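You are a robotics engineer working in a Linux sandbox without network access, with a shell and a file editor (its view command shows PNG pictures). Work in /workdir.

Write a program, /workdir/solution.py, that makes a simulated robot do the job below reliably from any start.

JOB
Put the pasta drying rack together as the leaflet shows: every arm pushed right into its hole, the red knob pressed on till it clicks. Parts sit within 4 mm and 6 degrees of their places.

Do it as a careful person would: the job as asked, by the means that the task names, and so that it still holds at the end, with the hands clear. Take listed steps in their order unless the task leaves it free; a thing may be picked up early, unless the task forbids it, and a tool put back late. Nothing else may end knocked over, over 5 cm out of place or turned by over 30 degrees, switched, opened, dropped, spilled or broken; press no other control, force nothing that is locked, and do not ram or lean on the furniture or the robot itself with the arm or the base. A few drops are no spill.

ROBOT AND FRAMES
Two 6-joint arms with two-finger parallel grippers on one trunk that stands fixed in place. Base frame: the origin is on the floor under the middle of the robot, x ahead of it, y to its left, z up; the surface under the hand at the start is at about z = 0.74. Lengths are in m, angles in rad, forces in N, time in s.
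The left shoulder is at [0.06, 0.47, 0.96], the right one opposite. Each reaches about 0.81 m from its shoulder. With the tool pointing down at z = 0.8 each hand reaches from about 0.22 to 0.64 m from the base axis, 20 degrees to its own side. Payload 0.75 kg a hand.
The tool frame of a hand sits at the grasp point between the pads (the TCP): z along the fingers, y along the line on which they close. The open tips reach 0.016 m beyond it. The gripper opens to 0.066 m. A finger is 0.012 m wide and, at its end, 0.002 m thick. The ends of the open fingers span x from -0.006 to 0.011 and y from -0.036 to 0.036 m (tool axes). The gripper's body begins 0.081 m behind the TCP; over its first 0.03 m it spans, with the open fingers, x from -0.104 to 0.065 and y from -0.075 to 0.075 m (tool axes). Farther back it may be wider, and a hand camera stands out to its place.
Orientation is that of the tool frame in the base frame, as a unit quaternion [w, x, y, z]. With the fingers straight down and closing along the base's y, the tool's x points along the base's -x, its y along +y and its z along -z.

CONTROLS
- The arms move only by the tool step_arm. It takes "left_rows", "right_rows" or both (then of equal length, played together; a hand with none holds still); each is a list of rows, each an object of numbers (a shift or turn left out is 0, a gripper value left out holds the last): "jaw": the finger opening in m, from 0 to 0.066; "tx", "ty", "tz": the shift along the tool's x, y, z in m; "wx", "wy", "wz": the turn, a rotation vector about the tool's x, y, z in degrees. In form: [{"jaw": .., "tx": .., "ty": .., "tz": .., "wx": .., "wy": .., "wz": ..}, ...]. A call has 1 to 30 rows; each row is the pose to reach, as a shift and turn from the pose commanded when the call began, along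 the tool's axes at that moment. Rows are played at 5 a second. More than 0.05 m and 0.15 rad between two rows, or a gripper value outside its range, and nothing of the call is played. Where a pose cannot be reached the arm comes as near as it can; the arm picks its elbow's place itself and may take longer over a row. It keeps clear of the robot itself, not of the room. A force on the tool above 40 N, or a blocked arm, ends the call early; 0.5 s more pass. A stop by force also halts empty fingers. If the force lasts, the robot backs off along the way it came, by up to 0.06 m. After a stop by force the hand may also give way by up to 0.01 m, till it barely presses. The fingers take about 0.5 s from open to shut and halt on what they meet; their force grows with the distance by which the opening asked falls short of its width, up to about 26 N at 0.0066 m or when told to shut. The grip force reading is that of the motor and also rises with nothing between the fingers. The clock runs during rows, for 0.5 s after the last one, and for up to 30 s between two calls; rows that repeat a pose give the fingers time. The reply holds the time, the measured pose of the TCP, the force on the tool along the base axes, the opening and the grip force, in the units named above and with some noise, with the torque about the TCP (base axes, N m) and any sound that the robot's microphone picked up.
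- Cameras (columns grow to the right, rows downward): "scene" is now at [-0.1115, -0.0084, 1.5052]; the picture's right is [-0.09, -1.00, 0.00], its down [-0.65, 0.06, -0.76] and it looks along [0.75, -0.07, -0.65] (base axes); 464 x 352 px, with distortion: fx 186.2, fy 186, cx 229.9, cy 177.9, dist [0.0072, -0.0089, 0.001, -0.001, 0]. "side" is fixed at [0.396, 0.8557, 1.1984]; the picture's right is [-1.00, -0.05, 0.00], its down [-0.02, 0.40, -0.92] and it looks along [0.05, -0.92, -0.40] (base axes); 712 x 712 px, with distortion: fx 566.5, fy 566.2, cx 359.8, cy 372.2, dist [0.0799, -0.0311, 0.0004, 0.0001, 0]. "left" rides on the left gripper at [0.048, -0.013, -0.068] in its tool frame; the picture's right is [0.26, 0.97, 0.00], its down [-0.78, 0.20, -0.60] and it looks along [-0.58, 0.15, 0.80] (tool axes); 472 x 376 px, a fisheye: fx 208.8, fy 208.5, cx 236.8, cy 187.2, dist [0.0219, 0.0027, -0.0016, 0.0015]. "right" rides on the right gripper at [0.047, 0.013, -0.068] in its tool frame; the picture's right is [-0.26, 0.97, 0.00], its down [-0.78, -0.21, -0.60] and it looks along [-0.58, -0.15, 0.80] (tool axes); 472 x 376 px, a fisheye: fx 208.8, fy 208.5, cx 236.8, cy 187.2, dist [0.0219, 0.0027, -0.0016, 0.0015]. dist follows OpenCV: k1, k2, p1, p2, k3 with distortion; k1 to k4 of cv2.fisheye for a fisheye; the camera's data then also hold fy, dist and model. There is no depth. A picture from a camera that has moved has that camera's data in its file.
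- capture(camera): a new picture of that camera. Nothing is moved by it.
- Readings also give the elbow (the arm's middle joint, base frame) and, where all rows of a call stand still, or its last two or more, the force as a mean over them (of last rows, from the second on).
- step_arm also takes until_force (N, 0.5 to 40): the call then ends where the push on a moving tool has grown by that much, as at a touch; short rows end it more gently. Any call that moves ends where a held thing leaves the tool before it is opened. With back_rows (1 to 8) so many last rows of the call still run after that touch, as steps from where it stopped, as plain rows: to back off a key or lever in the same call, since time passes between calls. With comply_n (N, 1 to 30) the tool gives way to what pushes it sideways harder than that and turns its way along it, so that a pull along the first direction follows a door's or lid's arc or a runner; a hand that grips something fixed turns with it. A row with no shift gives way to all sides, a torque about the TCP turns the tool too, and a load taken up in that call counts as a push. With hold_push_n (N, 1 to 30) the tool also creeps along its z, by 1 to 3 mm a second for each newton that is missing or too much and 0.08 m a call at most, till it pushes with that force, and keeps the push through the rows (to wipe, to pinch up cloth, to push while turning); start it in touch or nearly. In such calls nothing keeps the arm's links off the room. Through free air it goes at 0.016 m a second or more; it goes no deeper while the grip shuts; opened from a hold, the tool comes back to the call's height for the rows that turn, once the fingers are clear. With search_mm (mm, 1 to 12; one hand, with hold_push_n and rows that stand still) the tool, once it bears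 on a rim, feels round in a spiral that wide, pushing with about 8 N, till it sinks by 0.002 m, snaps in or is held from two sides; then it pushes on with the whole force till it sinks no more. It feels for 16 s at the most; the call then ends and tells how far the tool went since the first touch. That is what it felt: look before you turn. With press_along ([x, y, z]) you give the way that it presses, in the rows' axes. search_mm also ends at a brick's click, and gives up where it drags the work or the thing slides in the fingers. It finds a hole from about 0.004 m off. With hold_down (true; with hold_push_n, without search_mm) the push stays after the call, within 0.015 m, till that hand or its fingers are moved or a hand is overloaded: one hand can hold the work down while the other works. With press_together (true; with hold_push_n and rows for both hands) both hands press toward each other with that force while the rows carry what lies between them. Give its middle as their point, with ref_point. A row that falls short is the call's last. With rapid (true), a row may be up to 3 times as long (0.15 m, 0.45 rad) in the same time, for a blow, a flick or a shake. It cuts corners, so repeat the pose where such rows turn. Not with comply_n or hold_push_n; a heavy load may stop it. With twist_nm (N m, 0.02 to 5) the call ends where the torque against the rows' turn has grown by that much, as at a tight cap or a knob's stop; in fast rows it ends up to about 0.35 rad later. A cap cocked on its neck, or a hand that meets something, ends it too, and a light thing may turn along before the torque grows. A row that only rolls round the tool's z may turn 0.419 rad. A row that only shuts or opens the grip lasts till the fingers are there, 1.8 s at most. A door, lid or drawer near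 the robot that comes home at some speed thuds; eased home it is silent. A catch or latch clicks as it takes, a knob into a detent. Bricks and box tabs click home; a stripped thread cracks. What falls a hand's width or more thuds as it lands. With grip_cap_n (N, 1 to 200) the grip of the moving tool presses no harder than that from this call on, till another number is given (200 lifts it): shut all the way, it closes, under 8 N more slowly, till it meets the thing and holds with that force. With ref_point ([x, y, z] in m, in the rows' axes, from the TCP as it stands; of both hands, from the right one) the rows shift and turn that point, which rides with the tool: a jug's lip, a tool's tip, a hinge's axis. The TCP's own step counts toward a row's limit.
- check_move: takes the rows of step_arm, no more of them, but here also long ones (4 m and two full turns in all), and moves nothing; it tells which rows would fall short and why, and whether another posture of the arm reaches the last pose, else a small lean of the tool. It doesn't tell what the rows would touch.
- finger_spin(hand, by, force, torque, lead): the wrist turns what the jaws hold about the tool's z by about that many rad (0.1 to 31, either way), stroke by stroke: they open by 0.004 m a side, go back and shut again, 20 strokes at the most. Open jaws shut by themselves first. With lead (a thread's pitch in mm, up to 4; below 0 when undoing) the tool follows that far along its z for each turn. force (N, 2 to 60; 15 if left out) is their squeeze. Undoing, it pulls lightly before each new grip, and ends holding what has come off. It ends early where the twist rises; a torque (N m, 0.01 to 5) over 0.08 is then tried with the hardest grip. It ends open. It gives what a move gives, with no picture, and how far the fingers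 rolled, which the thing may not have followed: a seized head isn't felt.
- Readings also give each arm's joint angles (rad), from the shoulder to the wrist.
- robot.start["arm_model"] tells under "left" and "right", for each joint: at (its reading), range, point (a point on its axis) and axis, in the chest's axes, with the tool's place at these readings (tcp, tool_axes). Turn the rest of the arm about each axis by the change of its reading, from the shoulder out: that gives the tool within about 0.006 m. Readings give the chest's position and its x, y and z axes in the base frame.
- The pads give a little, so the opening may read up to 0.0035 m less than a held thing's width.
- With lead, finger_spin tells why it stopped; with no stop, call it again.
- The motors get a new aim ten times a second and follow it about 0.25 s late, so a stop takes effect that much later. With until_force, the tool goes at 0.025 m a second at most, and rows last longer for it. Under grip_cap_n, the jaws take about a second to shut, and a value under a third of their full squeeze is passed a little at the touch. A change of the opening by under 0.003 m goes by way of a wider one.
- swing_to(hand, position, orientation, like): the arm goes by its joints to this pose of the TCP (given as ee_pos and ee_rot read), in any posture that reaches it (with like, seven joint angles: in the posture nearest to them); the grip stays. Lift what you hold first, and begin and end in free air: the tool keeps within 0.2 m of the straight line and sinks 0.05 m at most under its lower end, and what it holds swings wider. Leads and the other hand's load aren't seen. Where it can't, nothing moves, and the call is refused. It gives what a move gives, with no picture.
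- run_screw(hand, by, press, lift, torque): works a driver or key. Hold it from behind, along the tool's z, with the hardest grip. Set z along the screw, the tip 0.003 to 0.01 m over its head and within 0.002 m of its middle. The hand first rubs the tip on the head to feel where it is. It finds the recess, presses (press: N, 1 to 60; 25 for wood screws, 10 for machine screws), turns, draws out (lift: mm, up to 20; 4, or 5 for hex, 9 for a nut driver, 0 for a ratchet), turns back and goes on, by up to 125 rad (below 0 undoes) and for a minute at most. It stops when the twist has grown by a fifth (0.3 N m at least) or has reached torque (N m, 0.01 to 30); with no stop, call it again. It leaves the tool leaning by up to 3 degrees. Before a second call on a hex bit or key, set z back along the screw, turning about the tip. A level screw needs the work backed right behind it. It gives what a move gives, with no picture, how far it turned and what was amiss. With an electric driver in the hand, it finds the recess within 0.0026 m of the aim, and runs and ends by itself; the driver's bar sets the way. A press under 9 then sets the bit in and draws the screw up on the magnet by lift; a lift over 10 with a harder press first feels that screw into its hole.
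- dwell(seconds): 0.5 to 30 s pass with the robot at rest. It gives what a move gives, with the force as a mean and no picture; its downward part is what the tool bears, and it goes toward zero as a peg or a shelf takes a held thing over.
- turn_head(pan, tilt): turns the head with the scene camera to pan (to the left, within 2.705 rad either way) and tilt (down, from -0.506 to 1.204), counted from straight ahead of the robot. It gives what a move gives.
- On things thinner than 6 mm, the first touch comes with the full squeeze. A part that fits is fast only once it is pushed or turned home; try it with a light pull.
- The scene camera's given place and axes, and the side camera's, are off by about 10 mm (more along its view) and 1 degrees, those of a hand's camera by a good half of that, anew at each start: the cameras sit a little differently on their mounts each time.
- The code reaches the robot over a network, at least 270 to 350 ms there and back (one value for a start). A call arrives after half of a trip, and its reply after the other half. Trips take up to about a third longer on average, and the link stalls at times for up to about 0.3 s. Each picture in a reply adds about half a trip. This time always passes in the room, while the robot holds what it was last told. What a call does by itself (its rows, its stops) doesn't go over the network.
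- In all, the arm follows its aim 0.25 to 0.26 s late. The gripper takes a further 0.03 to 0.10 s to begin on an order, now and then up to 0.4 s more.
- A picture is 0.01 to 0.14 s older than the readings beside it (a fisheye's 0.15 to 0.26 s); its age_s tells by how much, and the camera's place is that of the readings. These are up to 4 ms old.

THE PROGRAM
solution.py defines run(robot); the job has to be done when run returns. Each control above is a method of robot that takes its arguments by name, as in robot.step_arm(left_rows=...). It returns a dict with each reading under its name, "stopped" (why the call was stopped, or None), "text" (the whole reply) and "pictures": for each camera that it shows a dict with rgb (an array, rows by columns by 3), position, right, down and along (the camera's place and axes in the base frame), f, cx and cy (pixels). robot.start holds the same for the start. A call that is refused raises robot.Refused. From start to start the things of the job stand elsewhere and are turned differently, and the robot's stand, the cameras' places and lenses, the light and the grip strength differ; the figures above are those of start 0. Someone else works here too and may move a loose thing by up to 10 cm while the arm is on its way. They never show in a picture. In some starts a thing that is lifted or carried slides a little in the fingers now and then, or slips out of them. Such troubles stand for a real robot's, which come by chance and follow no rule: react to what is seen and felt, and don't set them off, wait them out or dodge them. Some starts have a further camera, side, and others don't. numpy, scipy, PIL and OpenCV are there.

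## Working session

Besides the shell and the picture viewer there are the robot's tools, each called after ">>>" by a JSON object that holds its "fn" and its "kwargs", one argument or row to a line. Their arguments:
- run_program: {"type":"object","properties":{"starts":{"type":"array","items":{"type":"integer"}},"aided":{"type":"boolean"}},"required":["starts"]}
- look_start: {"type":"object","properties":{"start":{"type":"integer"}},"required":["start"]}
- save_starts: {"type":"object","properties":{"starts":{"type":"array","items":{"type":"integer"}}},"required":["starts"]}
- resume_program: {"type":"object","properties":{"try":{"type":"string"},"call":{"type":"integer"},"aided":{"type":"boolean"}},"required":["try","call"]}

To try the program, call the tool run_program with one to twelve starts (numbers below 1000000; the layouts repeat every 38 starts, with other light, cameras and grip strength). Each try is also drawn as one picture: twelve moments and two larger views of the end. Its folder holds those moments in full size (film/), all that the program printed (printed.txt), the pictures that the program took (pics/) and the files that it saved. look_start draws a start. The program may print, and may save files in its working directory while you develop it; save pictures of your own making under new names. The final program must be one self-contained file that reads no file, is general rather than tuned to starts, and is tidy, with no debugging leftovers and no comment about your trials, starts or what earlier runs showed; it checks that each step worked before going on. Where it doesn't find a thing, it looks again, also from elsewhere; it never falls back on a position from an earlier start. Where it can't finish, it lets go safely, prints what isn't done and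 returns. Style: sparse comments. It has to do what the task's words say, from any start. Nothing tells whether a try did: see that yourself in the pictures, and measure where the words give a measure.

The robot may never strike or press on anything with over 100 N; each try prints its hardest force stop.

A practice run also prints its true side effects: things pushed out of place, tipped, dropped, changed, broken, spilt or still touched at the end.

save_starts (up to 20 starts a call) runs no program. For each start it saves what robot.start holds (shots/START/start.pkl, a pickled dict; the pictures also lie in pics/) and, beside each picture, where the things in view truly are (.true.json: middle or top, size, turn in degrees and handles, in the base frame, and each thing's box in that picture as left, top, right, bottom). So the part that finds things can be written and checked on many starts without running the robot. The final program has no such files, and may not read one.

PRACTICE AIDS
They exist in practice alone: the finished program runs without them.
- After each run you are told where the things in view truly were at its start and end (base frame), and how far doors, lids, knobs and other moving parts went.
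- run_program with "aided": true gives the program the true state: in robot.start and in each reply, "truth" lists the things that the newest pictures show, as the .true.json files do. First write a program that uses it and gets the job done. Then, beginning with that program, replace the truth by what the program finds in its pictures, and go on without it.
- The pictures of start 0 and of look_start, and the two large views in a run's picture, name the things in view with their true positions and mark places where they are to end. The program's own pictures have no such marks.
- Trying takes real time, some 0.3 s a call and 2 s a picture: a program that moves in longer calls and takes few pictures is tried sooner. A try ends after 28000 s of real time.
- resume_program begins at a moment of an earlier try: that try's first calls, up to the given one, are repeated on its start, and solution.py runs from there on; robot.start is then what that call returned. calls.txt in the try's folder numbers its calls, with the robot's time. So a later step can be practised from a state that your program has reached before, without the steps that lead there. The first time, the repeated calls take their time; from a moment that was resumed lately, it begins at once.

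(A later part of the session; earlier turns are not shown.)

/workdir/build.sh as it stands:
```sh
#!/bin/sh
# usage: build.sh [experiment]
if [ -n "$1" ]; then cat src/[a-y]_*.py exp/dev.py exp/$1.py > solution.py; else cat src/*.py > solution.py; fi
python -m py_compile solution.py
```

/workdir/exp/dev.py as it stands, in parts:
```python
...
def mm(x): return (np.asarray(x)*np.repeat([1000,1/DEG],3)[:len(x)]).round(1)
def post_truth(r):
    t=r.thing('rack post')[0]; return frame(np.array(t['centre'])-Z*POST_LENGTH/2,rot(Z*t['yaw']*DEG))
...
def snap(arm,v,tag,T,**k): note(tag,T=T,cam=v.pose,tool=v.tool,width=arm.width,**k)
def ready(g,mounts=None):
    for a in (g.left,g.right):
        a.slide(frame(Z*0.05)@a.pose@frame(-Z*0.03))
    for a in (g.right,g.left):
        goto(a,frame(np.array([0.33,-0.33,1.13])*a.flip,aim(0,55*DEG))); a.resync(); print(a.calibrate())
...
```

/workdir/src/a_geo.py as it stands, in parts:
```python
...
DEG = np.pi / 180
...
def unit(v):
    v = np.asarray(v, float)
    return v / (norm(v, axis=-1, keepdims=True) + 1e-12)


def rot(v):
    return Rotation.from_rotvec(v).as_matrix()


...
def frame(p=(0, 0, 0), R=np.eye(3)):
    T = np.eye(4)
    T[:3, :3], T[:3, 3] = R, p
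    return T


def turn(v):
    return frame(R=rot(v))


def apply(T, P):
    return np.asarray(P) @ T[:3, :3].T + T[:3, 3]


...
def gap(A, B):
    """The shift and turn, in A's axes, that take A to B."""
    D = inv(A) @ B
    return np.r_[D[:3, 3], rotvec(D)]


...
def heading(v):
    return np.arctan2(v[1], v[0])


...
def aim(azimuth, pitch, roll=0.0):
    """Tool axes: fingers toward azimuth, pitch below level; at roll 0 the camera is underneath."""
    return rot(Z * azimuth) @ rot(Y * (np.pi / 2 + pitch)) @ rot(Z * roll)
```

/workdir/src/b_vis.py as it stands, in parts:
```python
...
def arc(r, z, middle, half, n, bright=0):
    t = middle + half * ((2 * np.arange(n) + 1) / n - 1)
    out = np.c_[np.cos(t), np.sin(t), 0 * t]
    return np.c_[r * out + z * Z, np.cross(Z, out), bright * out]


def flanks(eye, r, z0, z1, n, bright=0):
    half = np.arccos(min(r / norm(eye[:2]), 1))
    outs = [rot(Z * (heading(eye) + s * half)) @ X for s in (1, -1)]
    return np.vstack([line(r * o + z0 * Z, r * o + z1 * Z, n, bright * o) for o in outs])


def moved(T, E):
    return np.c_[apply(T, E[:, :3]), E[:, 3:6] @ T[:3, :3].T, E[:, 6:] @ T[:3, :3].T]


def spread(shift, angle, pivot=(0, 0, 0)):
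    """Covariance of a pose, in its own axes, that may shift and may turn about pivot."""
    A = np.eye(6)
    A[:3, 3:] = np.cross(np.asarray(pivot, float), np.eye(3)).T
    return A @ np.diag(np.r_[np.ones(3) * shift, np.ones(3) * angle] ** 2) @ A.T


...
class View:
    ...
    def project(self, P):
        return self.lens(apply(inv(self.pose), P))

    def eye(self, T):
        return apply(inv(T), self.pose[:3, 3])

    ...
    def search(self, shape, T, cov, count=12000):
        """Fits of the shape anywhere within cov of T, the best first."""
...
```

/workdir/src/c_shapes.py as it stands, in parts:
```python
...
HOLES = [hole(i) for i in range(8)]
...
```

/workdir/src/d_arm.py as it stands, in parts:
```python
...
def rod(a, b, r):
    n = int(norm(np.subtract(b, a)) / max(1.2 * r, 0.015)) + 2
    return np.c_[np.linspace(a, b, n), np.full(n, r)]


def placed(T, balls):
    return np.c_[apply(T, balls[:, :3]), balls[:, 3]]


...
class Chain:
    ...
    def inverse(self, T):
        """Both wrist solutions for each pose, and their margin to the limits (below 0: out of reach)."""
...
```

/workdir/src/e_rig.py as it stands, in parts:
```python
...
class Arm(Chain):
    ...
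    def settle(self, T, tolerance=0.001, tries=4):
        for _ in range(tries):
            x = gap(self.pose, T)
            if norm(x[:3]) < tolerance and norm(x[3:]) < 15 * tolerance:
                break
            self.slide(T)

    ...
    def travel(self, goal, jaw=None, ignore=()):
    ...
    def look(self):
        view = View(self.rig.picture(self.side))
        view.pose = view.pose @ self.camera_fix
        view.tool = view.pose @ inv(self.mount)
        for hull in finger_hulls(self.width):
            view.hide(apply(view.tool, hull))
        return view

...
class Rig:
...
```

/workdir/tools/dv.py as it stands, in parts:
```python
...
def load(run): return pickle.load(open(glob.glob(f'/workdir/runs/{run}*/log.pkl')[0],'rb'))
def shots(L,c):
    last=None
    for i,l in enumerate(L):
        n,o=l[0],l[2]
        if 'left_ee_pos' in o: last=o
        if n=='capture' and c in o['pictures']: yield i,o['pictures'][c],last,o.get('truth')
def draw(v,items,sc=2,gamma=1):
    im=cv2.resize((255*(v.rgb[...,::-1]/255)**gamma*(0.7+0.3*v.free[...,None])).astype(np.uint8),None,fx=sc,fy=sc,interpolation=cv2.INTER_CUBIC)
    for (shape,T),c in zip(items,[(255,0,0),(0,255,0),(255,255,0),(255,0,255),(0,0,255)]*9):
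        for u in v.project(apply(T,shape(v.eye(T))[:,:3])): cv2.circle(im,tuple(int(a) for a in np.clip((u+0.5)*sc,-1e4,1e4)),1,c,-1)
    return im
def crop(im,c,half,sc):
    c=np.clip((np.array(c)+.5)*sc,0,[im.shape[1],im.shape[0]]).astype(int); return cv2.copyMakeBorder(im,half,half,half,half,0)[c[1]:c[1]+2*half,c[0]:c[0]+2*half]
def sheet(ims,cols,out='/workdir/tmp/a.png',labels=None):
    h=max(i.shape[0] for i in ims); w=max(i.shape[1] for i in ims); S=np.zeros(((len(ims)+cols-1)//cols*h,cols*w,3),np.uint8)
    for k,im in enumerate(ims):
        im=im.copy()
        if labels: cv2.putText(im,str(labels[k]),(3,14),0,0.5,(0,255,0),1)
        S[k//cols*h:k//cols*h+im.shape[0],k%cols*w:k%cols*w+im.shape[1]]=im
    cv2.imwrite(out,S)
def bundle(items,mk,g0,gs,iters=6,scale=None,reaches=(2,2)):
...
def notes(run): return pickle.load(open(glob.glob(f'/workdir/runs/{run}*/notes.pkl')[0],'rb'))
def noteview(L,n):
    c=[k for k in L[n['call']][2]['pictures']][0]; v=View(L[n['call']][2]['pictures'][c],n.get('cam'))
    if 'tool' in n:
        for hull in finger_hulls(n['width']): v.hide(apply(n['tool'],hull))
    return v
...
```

>>> {"fn": "resume_program", "kwargs": {
  "try": "025_start30",
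  "call": 91,
  "aided": true
}}

```text
start 30: the program ran to its end; ended at 152 s after 28 calls; force stops 0; side effects: rack post is still touched; rack arm3 is still touched; picture: runs/026_start30/film.png
truly, at the start (base frame, m): rack foot middle [0.433, 0.023, 0.753], turned -39.0 degrees; rack post middle [0.514, 0.197, 0.862], turned 94.0 degrees; drying arm middle [0.349, 0.33, 0.77], turned -90.0 degrees; drying arm middle [0.375, -0.248, 0.77], turned -97.0 degrees; drying arm middle [0.397, 0.33, 0.77], turned -90.0 degrees; drying arm middle [0.423, -0.253, 0.77], turned -97.0 degrees; drying arm middle [0.445, 0.33, 0.77], turned -90.0 degrees; drying arm middle [0.471, -0.259, 0.77], turned -97.0 degrees; drying arm middle [0.493, 0.33, 0.77], turned -90.0 degrees; drying arm middle [0.518, -0.264, 0.77], turned -97.0 degrees; top knob middle [0.623, -0.289, 0.773], turned 30.0 degrees; drying board middle [0.475, 0.33, 0.756], turned -90.0 degrees; drying board middle [0.498, -0.262, 0.754], turned -97.0 degrees
truly, at the end (base frame, m): rack foot middle [0.446, -0.006, 0.753], turned -25.0 degrees; rack post middle [0.453, -0.003, 0.869], turned 65.0 degrees; drying arm middle [0.349, 0.33, 0.77], turned -90.0 degrees; drying arm middle [0.375, -0.248, 0.77], turned -97.0 degrees; drying arm middle [0.414, 0.068, 0.896], turned -57.0 degrees; drying arm middle [0.423, -0.253, 0.77], turned -97.0 degrees; drying arm middle [0.445, 0.33, 0.77], turned -90.0 degrees; drying arm middle [0.471, -0.259, 0.77], turned -97.0 degrees; drying arm middle [0.493, 0.33, 0.77], turned -90.0 degrees; drying arm middle [0.518, -0.264, 0.77], turned -97.0 degrees; top knob middle [0.623, -0.289, 0.773], turned 30.0 degrees; drying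 board middle [0.475, 0.33, 0.756], turned -90.0 degrees; drying board middle [0.498, -0.262, 0.754], turned -97.0 degrees; pasta rack leaflet middle [0.846, 0.006, 0.873], turned -94.0 degrees
0 moved [-0.  -0.1  1.   0.  -0.1 -0.1] depth 5.2 [-11.1, 8.9, 1.1] [0.423, 0.105, 0.937] -82.0 [0.891, 0.982] [0.435, 0.025, 0.868] 1 [0.433, 0.023, 0.753]
2 moved [ 0.4  0.9  2.8 -0.4 -0.1 -0.3] depth 6.0 [-10.8, 9.2, 1.7] [0.423, 0.103, 0.936] -82.0 [0.89, 0.981] [0.435, 0.024, 0.868] 1 [0.433, 0.023, 0.753]
4 moved [-0.7  2.1  3.9 -0.5 -0.3 -0.1] depth 7.3 [-9.2, 12.5, 4.3] [0.424, 0.102, 0.936] -81.0 [0.89, 0.981] [0.435, 0.024, 0.868] 1 [0.433, 0.023, 0.753]
6 moved [-1.5  3.3  5.1 -0.4 -0.5  0.1] depth 7.2 [-8.2, 12.0, 4.4] [0.426, 0.101, 0.935] -81.0 [0.891, 0.98] [0.436, 0.023, 0.868] 2 [0.433, 0.023, 0.753]
8 moved [-0.7  3.   6.9 -0.4 -0.4 -0. ] depth 6.7 [-13.1, 17.2, 3.3] [0.426, 0.1, 0.934] -80.0 [0.891, 0.977] [0.437, 0.022, 0.868] 2 [0.433, 0.023, 0.753]
10 moved [ 0.4  3.7  8.1 -0.3 -0.2 -0.1] depth 5.2 [-12.9, 20.9, 4.8] [0.427, 0.1, 0.932] -80.0 [0.891, 0.973] [0.438, 0.021, 0.868] 3 [0.433, 0.023, 0.753]
12 moved [ 2.1  2.  10.5 -0.1  0.3 -0. ] depth 6.6 [-4.4, 16.4, 6.7] [0.424, 0.098, 0.931] -77.0 [0.891, 0.97] [0.439, 0.021, 0.868] 3 [0.433, 0.023, 0.753]
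14 moved [ 2.6 -5.9 17.   0.5  0.8  0.2] depth 5.2 [-13.4, 23.3, 5.0] [0.417, 0.096, 0.929] -70.0 [0.891, 0.966] [0.44, 0.02, 0.868] 3 [0.433, 0.022, 0.753]
16 moved [ 4.3 -6.4 24.2  0.6  0.7  0.3] depth 4.7 [-16.6, 26.6, 5.5] [0.416, 0.095, 0.925] -68.0 [0.892, 0.958] [0.44, 0.019, 0.868] 4 [0.434, 0.022, 0.753]
18 moved [ 5.1 -4.6 36.1  0.2  0.8  0.2] depth 5.2 [-12.4, 23.7, 2.6] [0.413, 0.093, 0.921] -66.0 [0.892, 0.95] [0.441, 0.019, 0.868] 4 [0.434, 0.022, 0.753]
20 moved [ 4.1 -2.5 49.7  0.1  0.1 -0.1] depth 3.7 [-16.4, 29.0, 1.5] [0.412, 0.093, 0.915] -64.0 [0.892, 0.939] [0.441, 0.018, 0.868] 4 [0.434, 0.021, 0.753]
22 moved [ 2.3 -0.4 66.  -0.4 -0.2 -0.1] depth 3.1 [-17.5, 30.8, 3.3] [0.414, 0.083, 0.912] -63.0 [0.892, 0.932] [0.446, 0.008, 0.868] 4 [0.439, 0.008, 0.753]
24 moved [ 1.1  0.9 84.  -0.4 -0.6  0.4] depth 3.7 [-15.6, 29.9, 1.0] [0.413, 0.068, 0.896] -57.0 [0.883, 0.909] [0.453, -0.003, 0.869] 4 [0.446, -0.006, 0.753]
```

```bash
cd /workdir && cat runs/026*/printed.txt | cut -c1-230 | head -4
```

```text
0 moved [-0.  -0.1  1.   0.  -0.1 -0.1] depth 5.2 [-11.1, 8.9, 1.1] [0.423, 0.105, 0.937] -82.0 [0.891, 0.982] [0.435, 0.025, 0.868] 1 [0.433, 0.023, 0.753]
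2 moved [ 0.4  0.9  2.8 -0.4 -0.1 -0.3] depth 6.0 [-10.8, 9.2, 1.7] [0.423, 0.103, 0.936] -82.0 [0.89, 0.981] [0.435, 0.024, 0.868] 1 [0.433, 0.023, 0.753]
4 moved [-0.7  2.1  3.9 -0.5 -0.3 -0.1] depth 7.3 [-9.2, 12.5, 4.3] [0.424, 0.102, 0.936] -81.0 [0.89, 0.981] [0.435, 0.024, 0.868] 1 [0.433, 0.023, 0.753]
6 moved [-1.5  3.3  5.1 -0.4 -0.5  0.1] depth 7.2 [-8.2, 12.0, 4.4] [0.426, 0.101, 0.935] -81.0 [0.891, 0.98] [0.436, 0.023, 0.868] 2 [0.433, 0.023, 0.753]
```

```bash
cd /workdir && cat > tmp/g9.py <<'E'
exec(open('/workdir/tools/dv.py').read())
L=load('026'); ims=[]
for i,p,o,t in list(shots(L,'left'))[:8]:
    ims.append(cv2.resize(p['rgb'][:90,230:350,::-1],None,fx=4,fy=4,interpolation=cv2.INTER_CUBIC))
L=load('022')
for i,p,o,t in list(shots(L,'left'))[3:7]:
    ims.append(cv2.resize(p['rgb'][:90,230:350,::-1],None,fx=4,fy=4,interpolation=cv2.INTER_CUBIC))
sheet([(255*(i/255)**0.7).astype(np.uint8) for i in ims],4)
E
python tmp/g9.py
```

```text
(no output)
```

View /workdir/tmp/a.png

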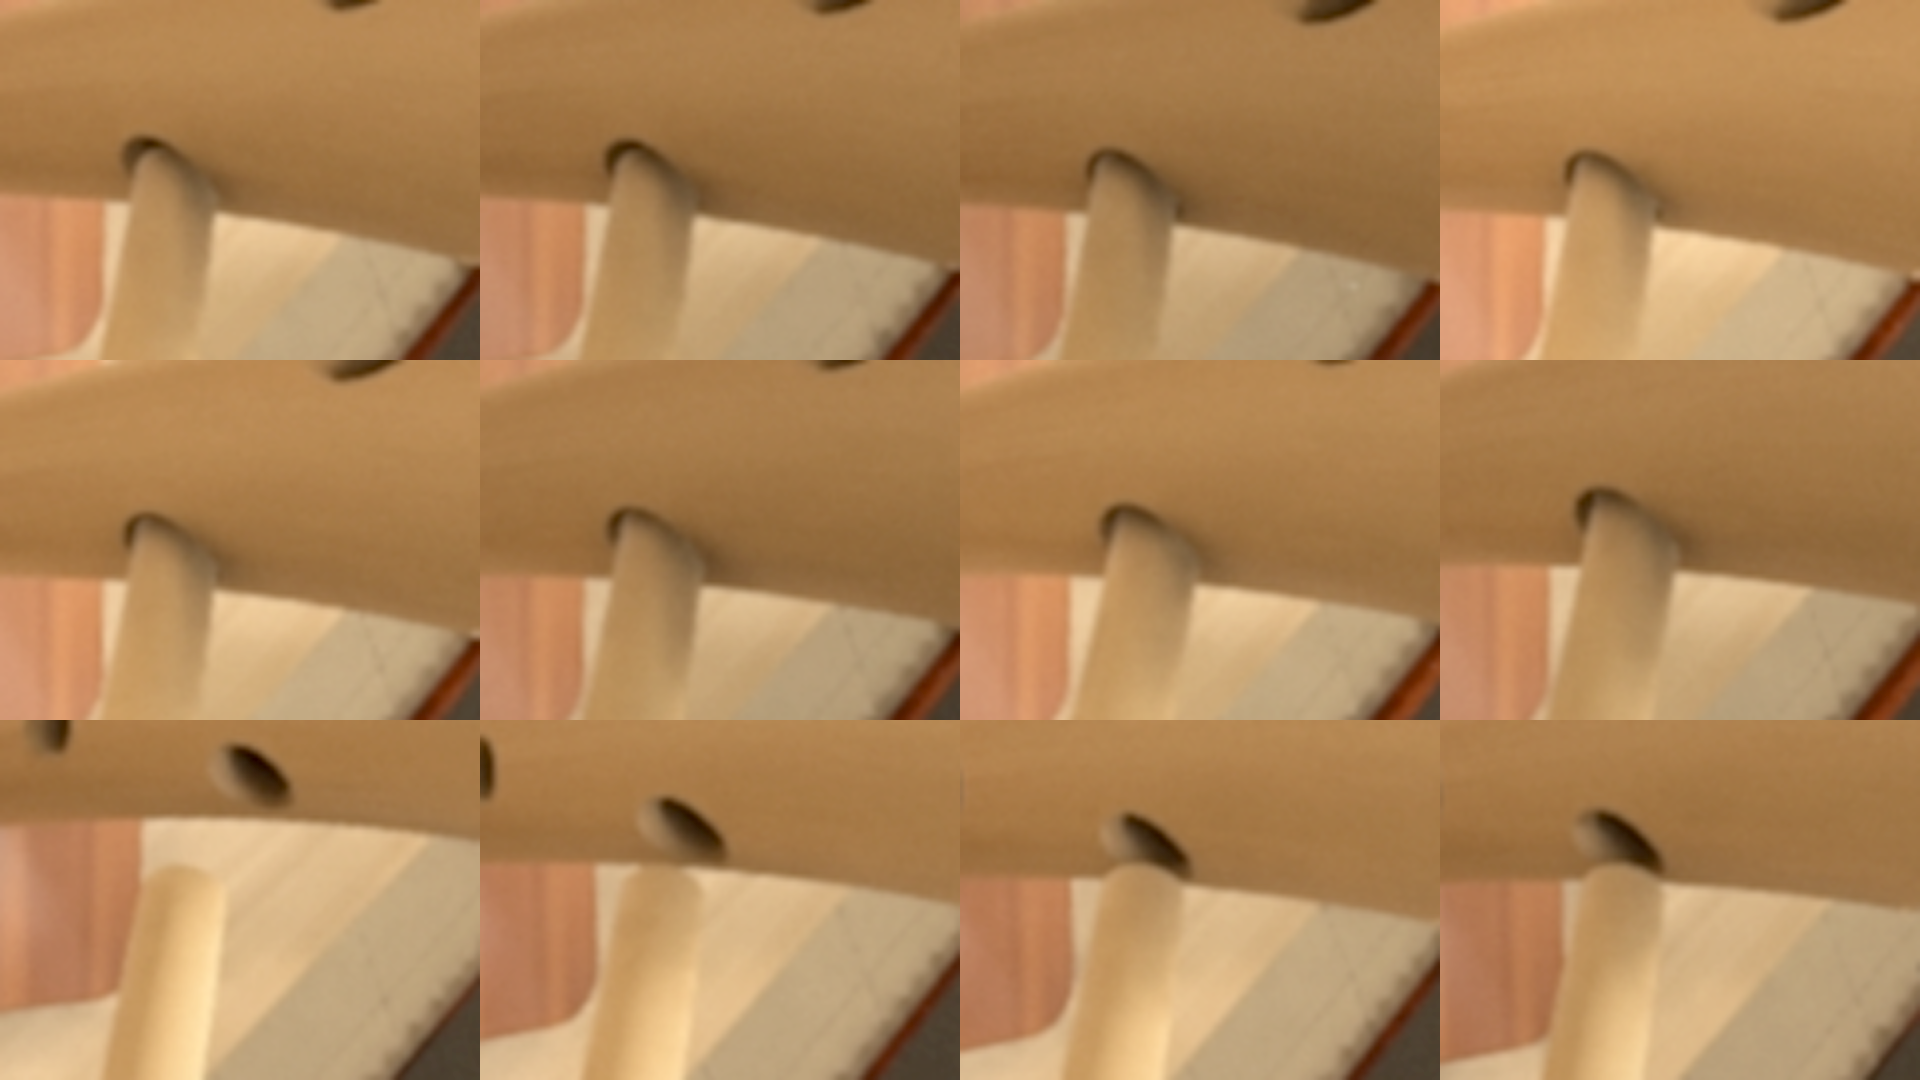

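```bash
cd /workdir && ls pics tmp | head -80; ls runs/002_start1/pics runs/004_start0/pics | head -40
```

```text
pics:

tmp:
TT.pkl
a.png
b.png
f1.py
f2.py
f3.py
f4.py
g1.py
g2.py
g3.py
g4.py
g5.py
g6.py
g7.py
g8.py
g9.py
k.py
p5.py
q.py
q2.py
u.py
runs/002_start1/pics:
000_left.json
000_left.png
000_right.json
000_right.png
000_scene.json
000_scene.png
000_side.json
000_side.png

runs/004_start0/pics:
000_left.json
000_left.png
000_right.json
000_right.png
000_scene.json
000_scene.png
000_side.json
000_side.png
002_right.json
002_right.png
004_right.json
004_right.png
007_right.json
007_right.png
011_left.json
011_left.png
013_left.json
013_left.png
015_left.json
015_left.png
019_left.json
019_left.png
022_right.json
022_right.png
024_side.json
024_side.png
025_scene.json
025_scene.png
```

```bash
cd /workdir && python - <<'E'
import cv2,numpy as np
ims=[cv2.imread(f'/workdir/runs/004_start0/pics/{n}.png') for n in ('004_right','007_right','013_left','015_left')]
cv2.imwrite('tmp/a.png',np.vstack([np.hstack([cv2.resize(i,None,fx=2,fy=2,interpolation=cv2.INTER_CUBIC) for i in r]) for r in (ims[:2],ims[2:])]))
E
```

```text
(no output)
```

View /workdir/tmp/a.png

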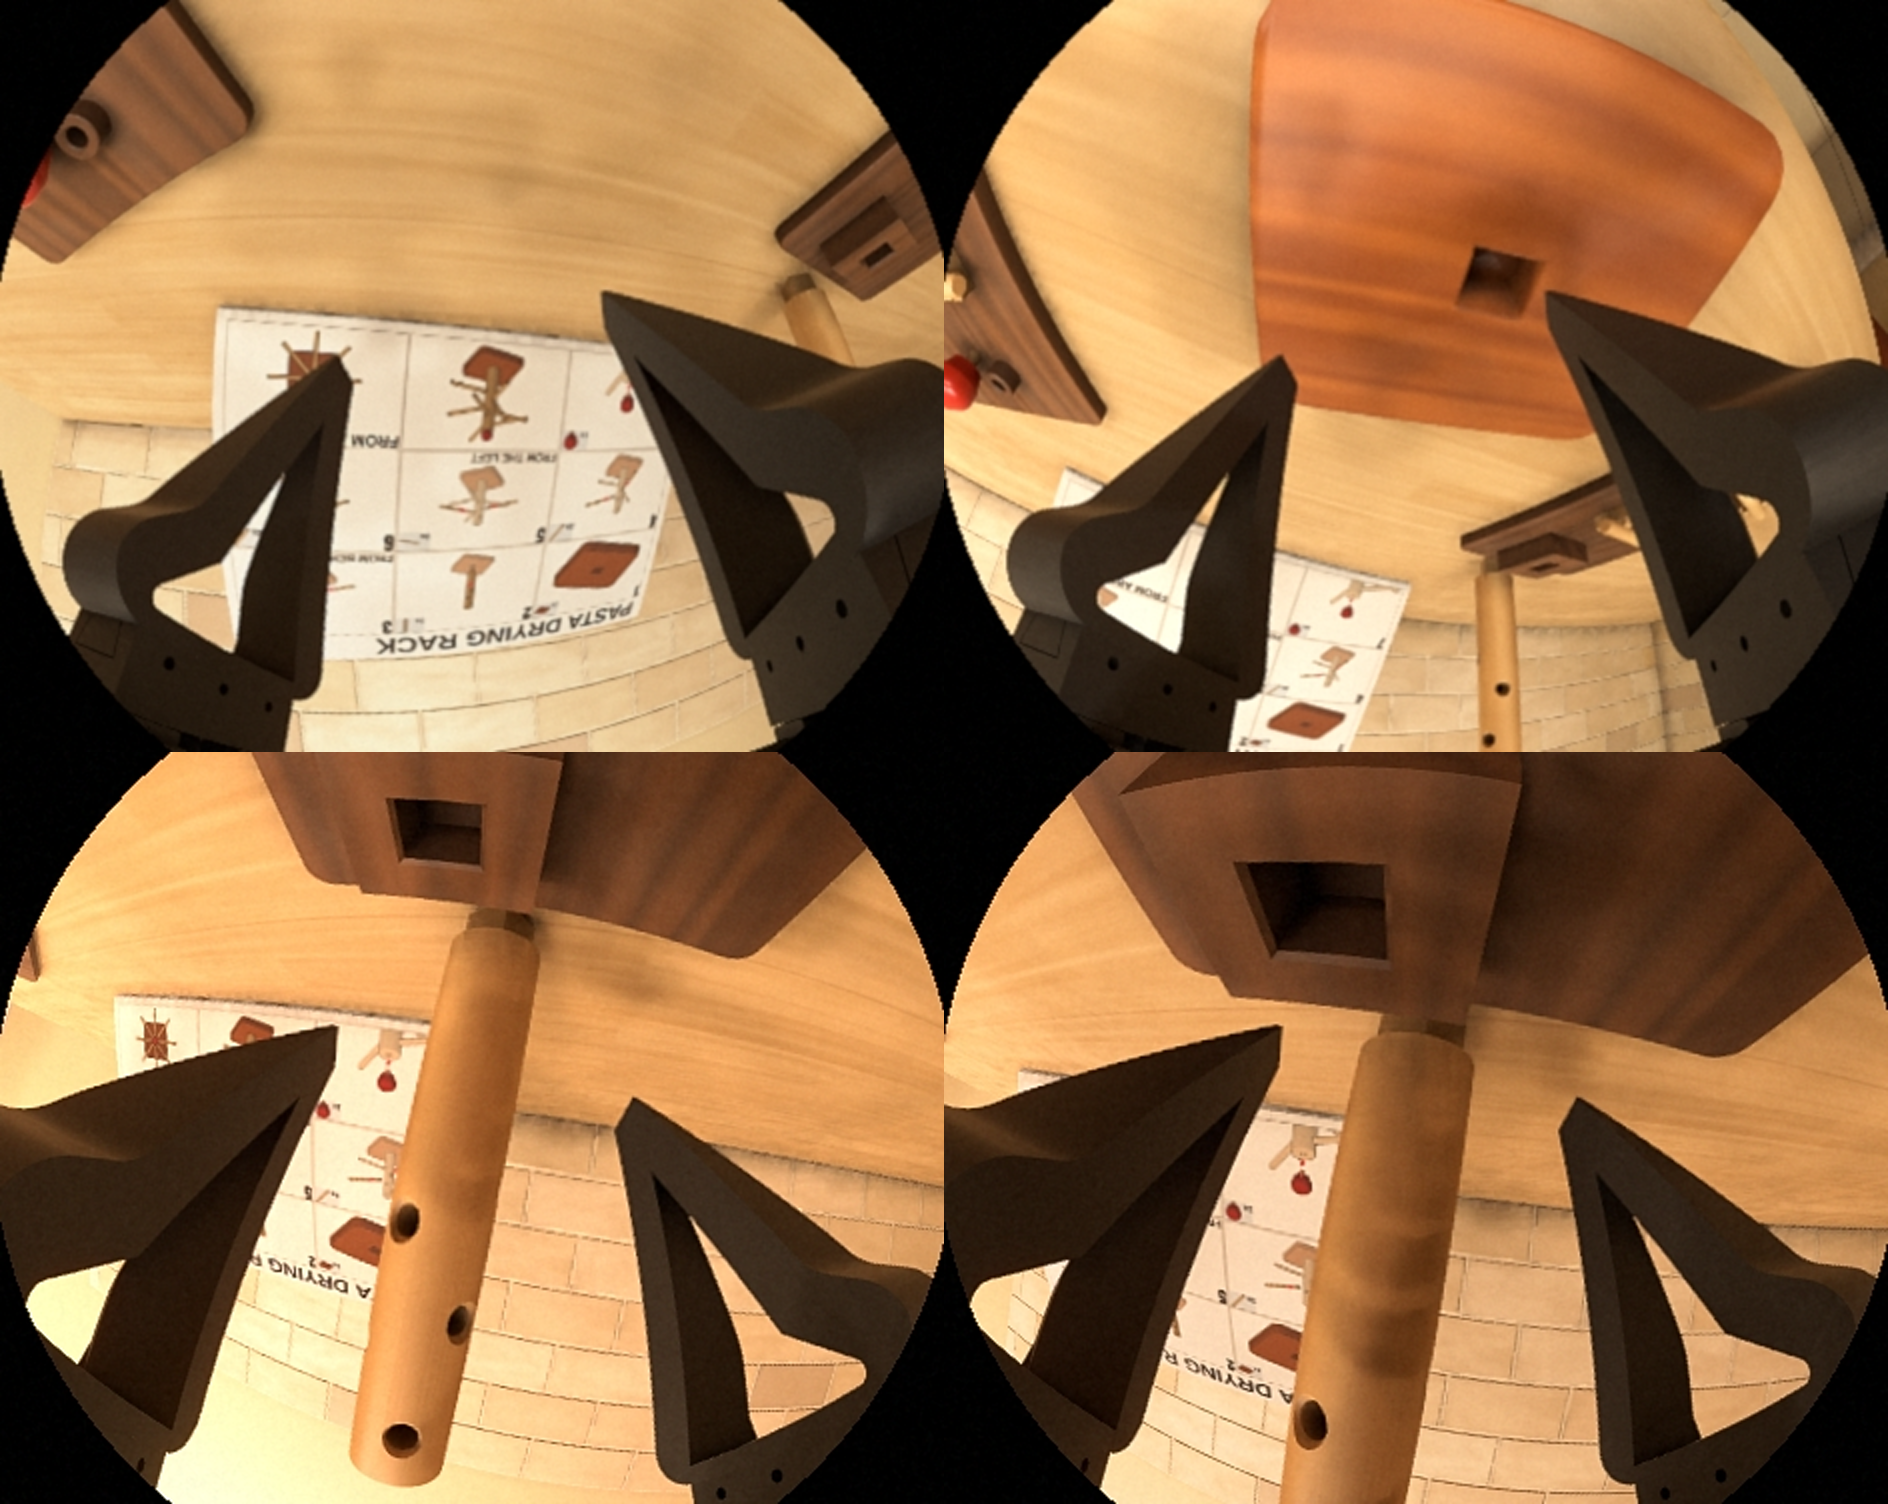

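```bash
cd /workdir && cat > exp/e18.py <<'E'
def main(r):
    g=Rig(r); L,R=g.left,g.right
    ready(g)
    P=post_truth(r); g.bodies['post']=placed(P,rod(Z*.02,Z*.23,.021))
    def view(a,target,d,dist,rolls=(0,np.pi),off=-0.1):
        for roll in rolls:
            Rr=frame(R=aim(heading(d),-np.arcsin(d[2]),roll)@rot(Y*-off)); T=frame(target-d*dist)@Rr@frame(-a.mount[:3,3])
            q,m=a.inverse(T)
            if m[0,0]>0.02: a.travel(q[0,0]); a.settle(T,0.002); v=a.look(); snap(a,v,'v',P); return v
        print('no',target)
    H=P@HOLES[4]
    for up in (0,-0.2,0.2):
        d=rot(H[:3,1]*up)@H[:3,2]; v=view(R,H[:3,3],d,0.115,(np.pi,0),-0.05); print(mm(gap(P,v.search(post_shape,P,spread(0.008,0.04,Z*.15))[0].pose)))
    d=unit([0.8,0.15,-0.6])
    view(R,np.array([0.775,-0.13,0.795]),d,0.125,(np.pi,)); view(R,np.array([0.785,0.0,0.795]),unit([0.75,0.4,-0.5]),0.125,(np.pi,))
    view(R,np.array([0.835,-0.13,0.875]),unit([0.8,0.3,-0.4]),0.14,(np.pi,))
E
./build.sh e18
```

```text
(no output)
```

>>> {"fn": "resume_program", "kwargs": {
  "try": "014_start30",
  "call": 49,
  "aided": true
}}

```text
start 30: the program ran to its end; ended at 89 s after 15 calls; force stops 0; side effects: none; picture: runs/027_start30/film.png
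truly, at the start (base frame, m): rack foot middle [0.433, 0.023, 0.753], turned -39.0 degrees; rack post middle [0.514, 0.197, 0.862], turned 94.0 degrees; drying arm middle [0.349, 0.33, 0.77], turned -90.0 degrees; drying arm middle [0.375, -0.248, 0.77], turned -97.0 degrees; drying arm middle [0.397, 0.33, 0.77], turned -90.0 degrees; drying arm middle [0.423, -0.253, 0.77], turned -97.0 degrees; drying arm middle [0.445, 0.33, 0.77], turned -90.0 degrees; drying arm middle [0.471, -0.259, 0.77], turned -97.0 degrees; drying arm middle [0.493, 0.33, 0.77], turned -90.0 degrees; drying arm middle [0.518, -0.264, 0.77], turned -97.0 degrees; top knob middle [0.623, -0.289, 0.773], turned 30.0 degrees; drying board middle [0.475, 0.33, 0.756], turned -90.0 degrees; drying board middle [0.498, -0.262, 0.754], turned -97.0 degrees
truly, at the end (base frame, m): rack foot middle [0.433, 0.023, 0.753], turned -38.0 degrees; rack post middle [0.433, 0.023, 0.867], turned 52.0 degrees; drying arm middle [0.349, 0.33, 0.77], turned -90.0 degrees; drying arm middle [0.375, -0.248, 0.77], turned -97.0 degrees; drying arm middle [0.397, 0.33, 0.77], turned -90.0 degrees; drying arm middle [0.423, -0.253, 0.77], turned -97.0 degrees; drying arm middle [0.445, 0.33, 0.77], turned -90.0 degrees; drying arm middle [0.471, -0.259, 0.77], turned -97.0 degrees; drying arm middle [0.493, 0.33, 0.77], turned -90.0 degrees; drying arm middle [0.518, -0.264, 0.77], turned -97.0 degrees; top knob middle [0.623, -0.289, 0.773], turned 30.0 degrees; drying board middle [0.498, -0.262, 0.754], turned -97.0 degrees; drying board middle [0.475, 0.33, 0.756], turned -90.0 degrees
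True
True
[ 4.  -4.7 10.   1.7 -0.2 -2.2]
no [0.4207 0.0072 0.9143]
Traceback (most recent call last):
  File "solution.py", line 717, in run
    try: main(Logged(robot))
         ~~~~^^^^^^^^^^^^^^^
  File "solution.py", line 766, in main
    d=rot(H[:3,1]*up)@H[:3,2]; v=view(R,H[:3,3],d,0.115,(np.pi,0),-0.05); print(mm(gap(P,v.search(post_shape,P,spread(0.008,0.04,Z*.15))[0].pose)))
                                                                                         ^^^^^^^^
AttributeError: 'NoneType' object has no attribute 'search'
```

```bash
cd /workdir && cat > tmp/g9.py <<'E'
exec(open('/workdir/tools/dv.py').read())
L=load('027'); ims=[]
for k,(i,p,o,t) in enumerate(list(shots(L,'right'))[1:]):
    ims.append(cv2.resize(p['rgb'][:170,130:340,::-1],None,fx=3,fy=3,interpolation=cv2.INTER_LANCZOS4))
sheet([(255*(i/255)**0.7).astype(np.uint8) for i in ims],3)
E
python tmp/g9.py
```

```text
(no output)
```

View /workdir/tmp/a.png

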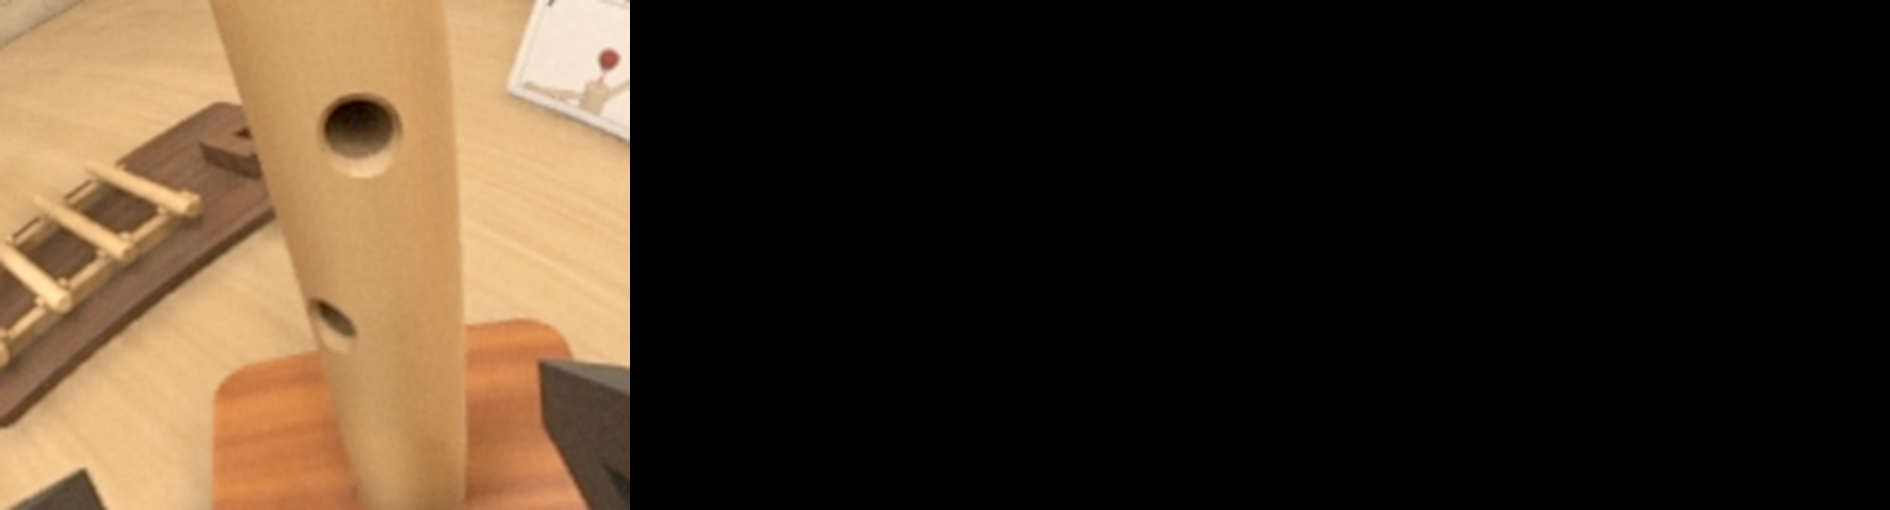

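```bash
cd /workdir && python - <<'E'
s=open('exp/e18.py').read()
s=s.replace("if m[0,0]>0.02: a.travel(q[0,0])","if m[0].max()>0.05 and abs(q[0,0,4])>0.15: a.travel(q[0,m[0].argmax()])")
a=s.index("    for up in"); b=s.index("    d=unit([0.8,0.15")
s=s[:a]+'''    for el in (30,22,15,8,0):
        d=aim(heading(H[:3,2]),el*DEG)[:,2]; v=view(R,H[:3,3],d,0.115,(np.pi,0,2.3,-2.3,1.5,-1.5),-0.05)
        if v: Pf=v.search(post_shape,P,spread(0.008,0.04,Z*.15))[0].pose; e=v.eye(Pf@HOLES[4]); print(el,np.degrees(np.arctan2(e[:2],-e[2]))); snap(R,v,'post',Pf)
'''+s[b:]
open('exp/e18.py','w').write(s)
E
./build.sh e18
```

```text
(no output)
```

>>> {"fn": "resume_program", "kwargs": {
  "try": "014_start30",
  "call": 49,
  "aided": true
}}

```text
start 30: the program ran to its end; ended at 115 s after 33 calls; force stops 0; side effects: none; picture: runs/028_start30/film.png
truly, at the start (base frame, m): rack foot middle [0.433, 0.023, 0.753], turned -39.0 degrees; rack post middle [0.514, 0.197, 0.862], turned 94.0 degrees; drying arm middle [0.349, 0.33, 0.77], turned -90.0 degrees; drying arm middle [0.375, -0.248, 0.77], turned -97.0 degrees; drying arm middle [0.397, 0.33, 0.77], turned -90.0 degrees; drying arm middle [0.423, -0.253, 0.77], turned -97.0 degrees; drying arm middle [0.445, 0.33, 0.77], turned -90.0 degrees; drying arm middle [0.471, -0.259, 0.77], turned -97.0 degrees; drying arm middle [0.493, 0.33, 0.77], turned -90.0 degrees; drying arm middle [0.518, -0.264, 0.77], turned -97.0 degrees; top knob middle [0.623, -0.289, 0.773], turned 30.0 degrees; drying board middle [0.475, 0.33, 0.756], turned -90.0 degrees; drying board middle [0.498, -0.262, 0.754], turned -97.0 degrees
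truly, at the end (base frame, m): rack foot middle [0.433, 0.023, 0.753], turned -38.0 degrees; rack post middle [0.433, 0.023, 0.867], turned 52.0 degrees; drying arm middle [0.349, 0.33, 0.77], turned -90.0 degrees; drying arm middle [0.375, -0.248, 0.77], turned -97.0 degrees; drying arm middle [0.397, 0.33, 0.77], turned -90.0 degrees; drying arm middle [0.423, -0.253, 0.77], turned -97.0 degrees; drying arm middle [0.445, 0.33, 0.77], turned -90.0 degrees; drying arm middle [0.471, -0.259, 0.77], turned -97.0 degrees; drying arm middle [0.493, 0.33, 0.77], turned -90.0 degrees; drying arm middle [0.518, -0.264, 0.77], turned -97.0 degrees; top knob middle [0.623, -0.289, 0.773], turned 30.0 degrees; pasta rack leaflet middle [0.846, 0.006, 0.873], turned -94.0 degrees; drying board middle [0.498, -0.262, 0.754], turned -97.0 degrees; drying board middle [0.475, 0.33, 0.756], turned -90.0 degrees
True
True
30 [4.6688 2.327 ]
22 [7.4655 3.1159]
15 [16.3452  2.9265]
8 [23.2687  3.1646]
0 [30.6225  4.6184]
no [0.785 0.    0.795]
no [ 0.835 -0.13   0.875]
```

```bash
cd /workdir && sed -i "s/'027'/'028'/" tmp/g9.py && python tmp/g9.py
```

```text
(no output)
```

View /workdir/tmp/a.png

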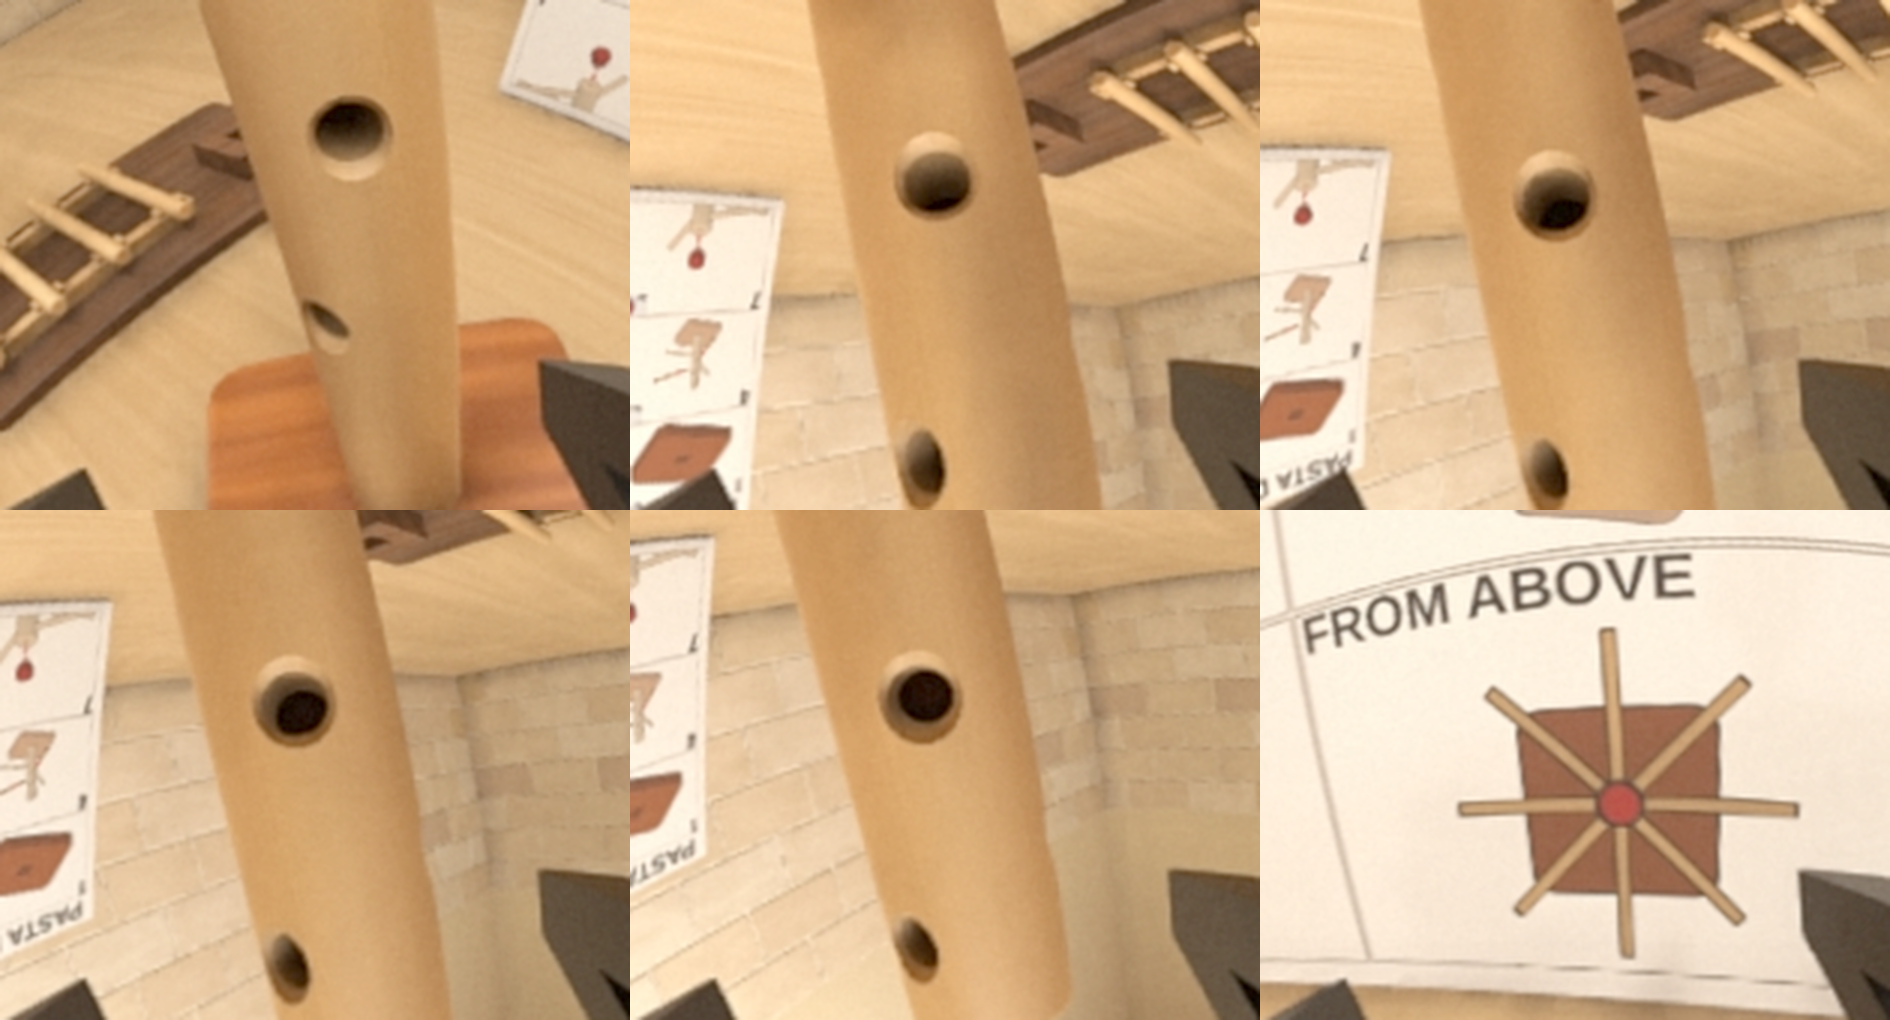

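```bash
cd /workdir
cat > tmp/b1.py <<'E'
exec(open('/workdir/tools/dv.py').read())
def mk(g,arg):
    z0,dz,rv,rh,R,Ltop,sh=g
    t=np.arange(16)*np.pi/8; y=rh*np.cos(t); P=np.c_[np.sqrt(R*R-y*y),y,rv*np.sin(t)]
    rim=np.c_[P,unit(np.roll(P,-1,0)-np.roll(P,1,0)),0*t,np.cos(t)*0,np.sin(t)*0]
    rims=[moved(turn(Z*135*DEG*i)@frame(Z*(z0+dz*i)),rim) for i in range(8)]
    def shape(eye):
        near=heading(eye); E=[flanks(eye,R,0.026,0.24,30),arc(R,sh,near,1.2,12)]
        E.append(arc(R-0.0005,Ltop,near+np.pi,1.2,12) if eye[2]>0.255 else arc(R,Ltop-0.0005,near,1.2,12))
        for r in rims:
            facing=(unit(eye-r[:,:3])[:,:2]*r[:,:2]).sum(1)/0.02
            if facing.mean()>0.35: E.append(r[facing>0.15])
        return np.vstack(E)
    return shape
items=[]
for run in ('028','024','022','014','010','011','012','013'):
    try: L=load(run); N=notes(run)
    except Exception as e: print(run,e); continue
    ns=[n for n in N if n['tag']=='post']
    if run in('024','022'): ns=[n for n in ns if 'right' in L[n['call']][2]['pictures']][:2]
    for n in ns[:8]:
        v=noteview(L,n); items.append([v,n['T'],spread(0.005,0.03,Z*.15),n['T'],run])
print(len(items))
g=bundle(items,mk,np.array([0.1031,0.01668,0.0077,0.0072,0.02,0.245,0.021]),[0.003,0.0005,0.001,0.001,0.0003,0.00001,0.003],6,reaches=(3,2))
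ims=[crop(draw(I[0],[(mk(g,0),I[1])],3),I[0].project(apply(I[1],Z*.14)),300,3) for I in items[:6]]
sheet(ims,3)
E
python tmp/b1.py
```

```text
010 list index out of range
011 list index out of range
012 list index out of range
013 list index out of range
17
0 share 0.728 [103.69  16.66   7.82   7.22  19.96 245.    19.93]
1 share 0.771 [103.97  16.68   7.97   7.22  19.95 245.    19.63]
2 share 0.786 [104.03  16.72   8.09   7.21  19.94 245.    19.59]
3 share 0.800 [104.04  16.74   8.19   7.21  19.94 245.    19.61]
4 share 0.807 [104.04  16.75   8.27   7.21  19.94 245.    19.63]
5 share 0.814 [104.05  16.74   8.33   7.21  19.95 245.    19.64]
sd [0.29 0.03 0.03 0.02 0.04 0.   0.45]
```

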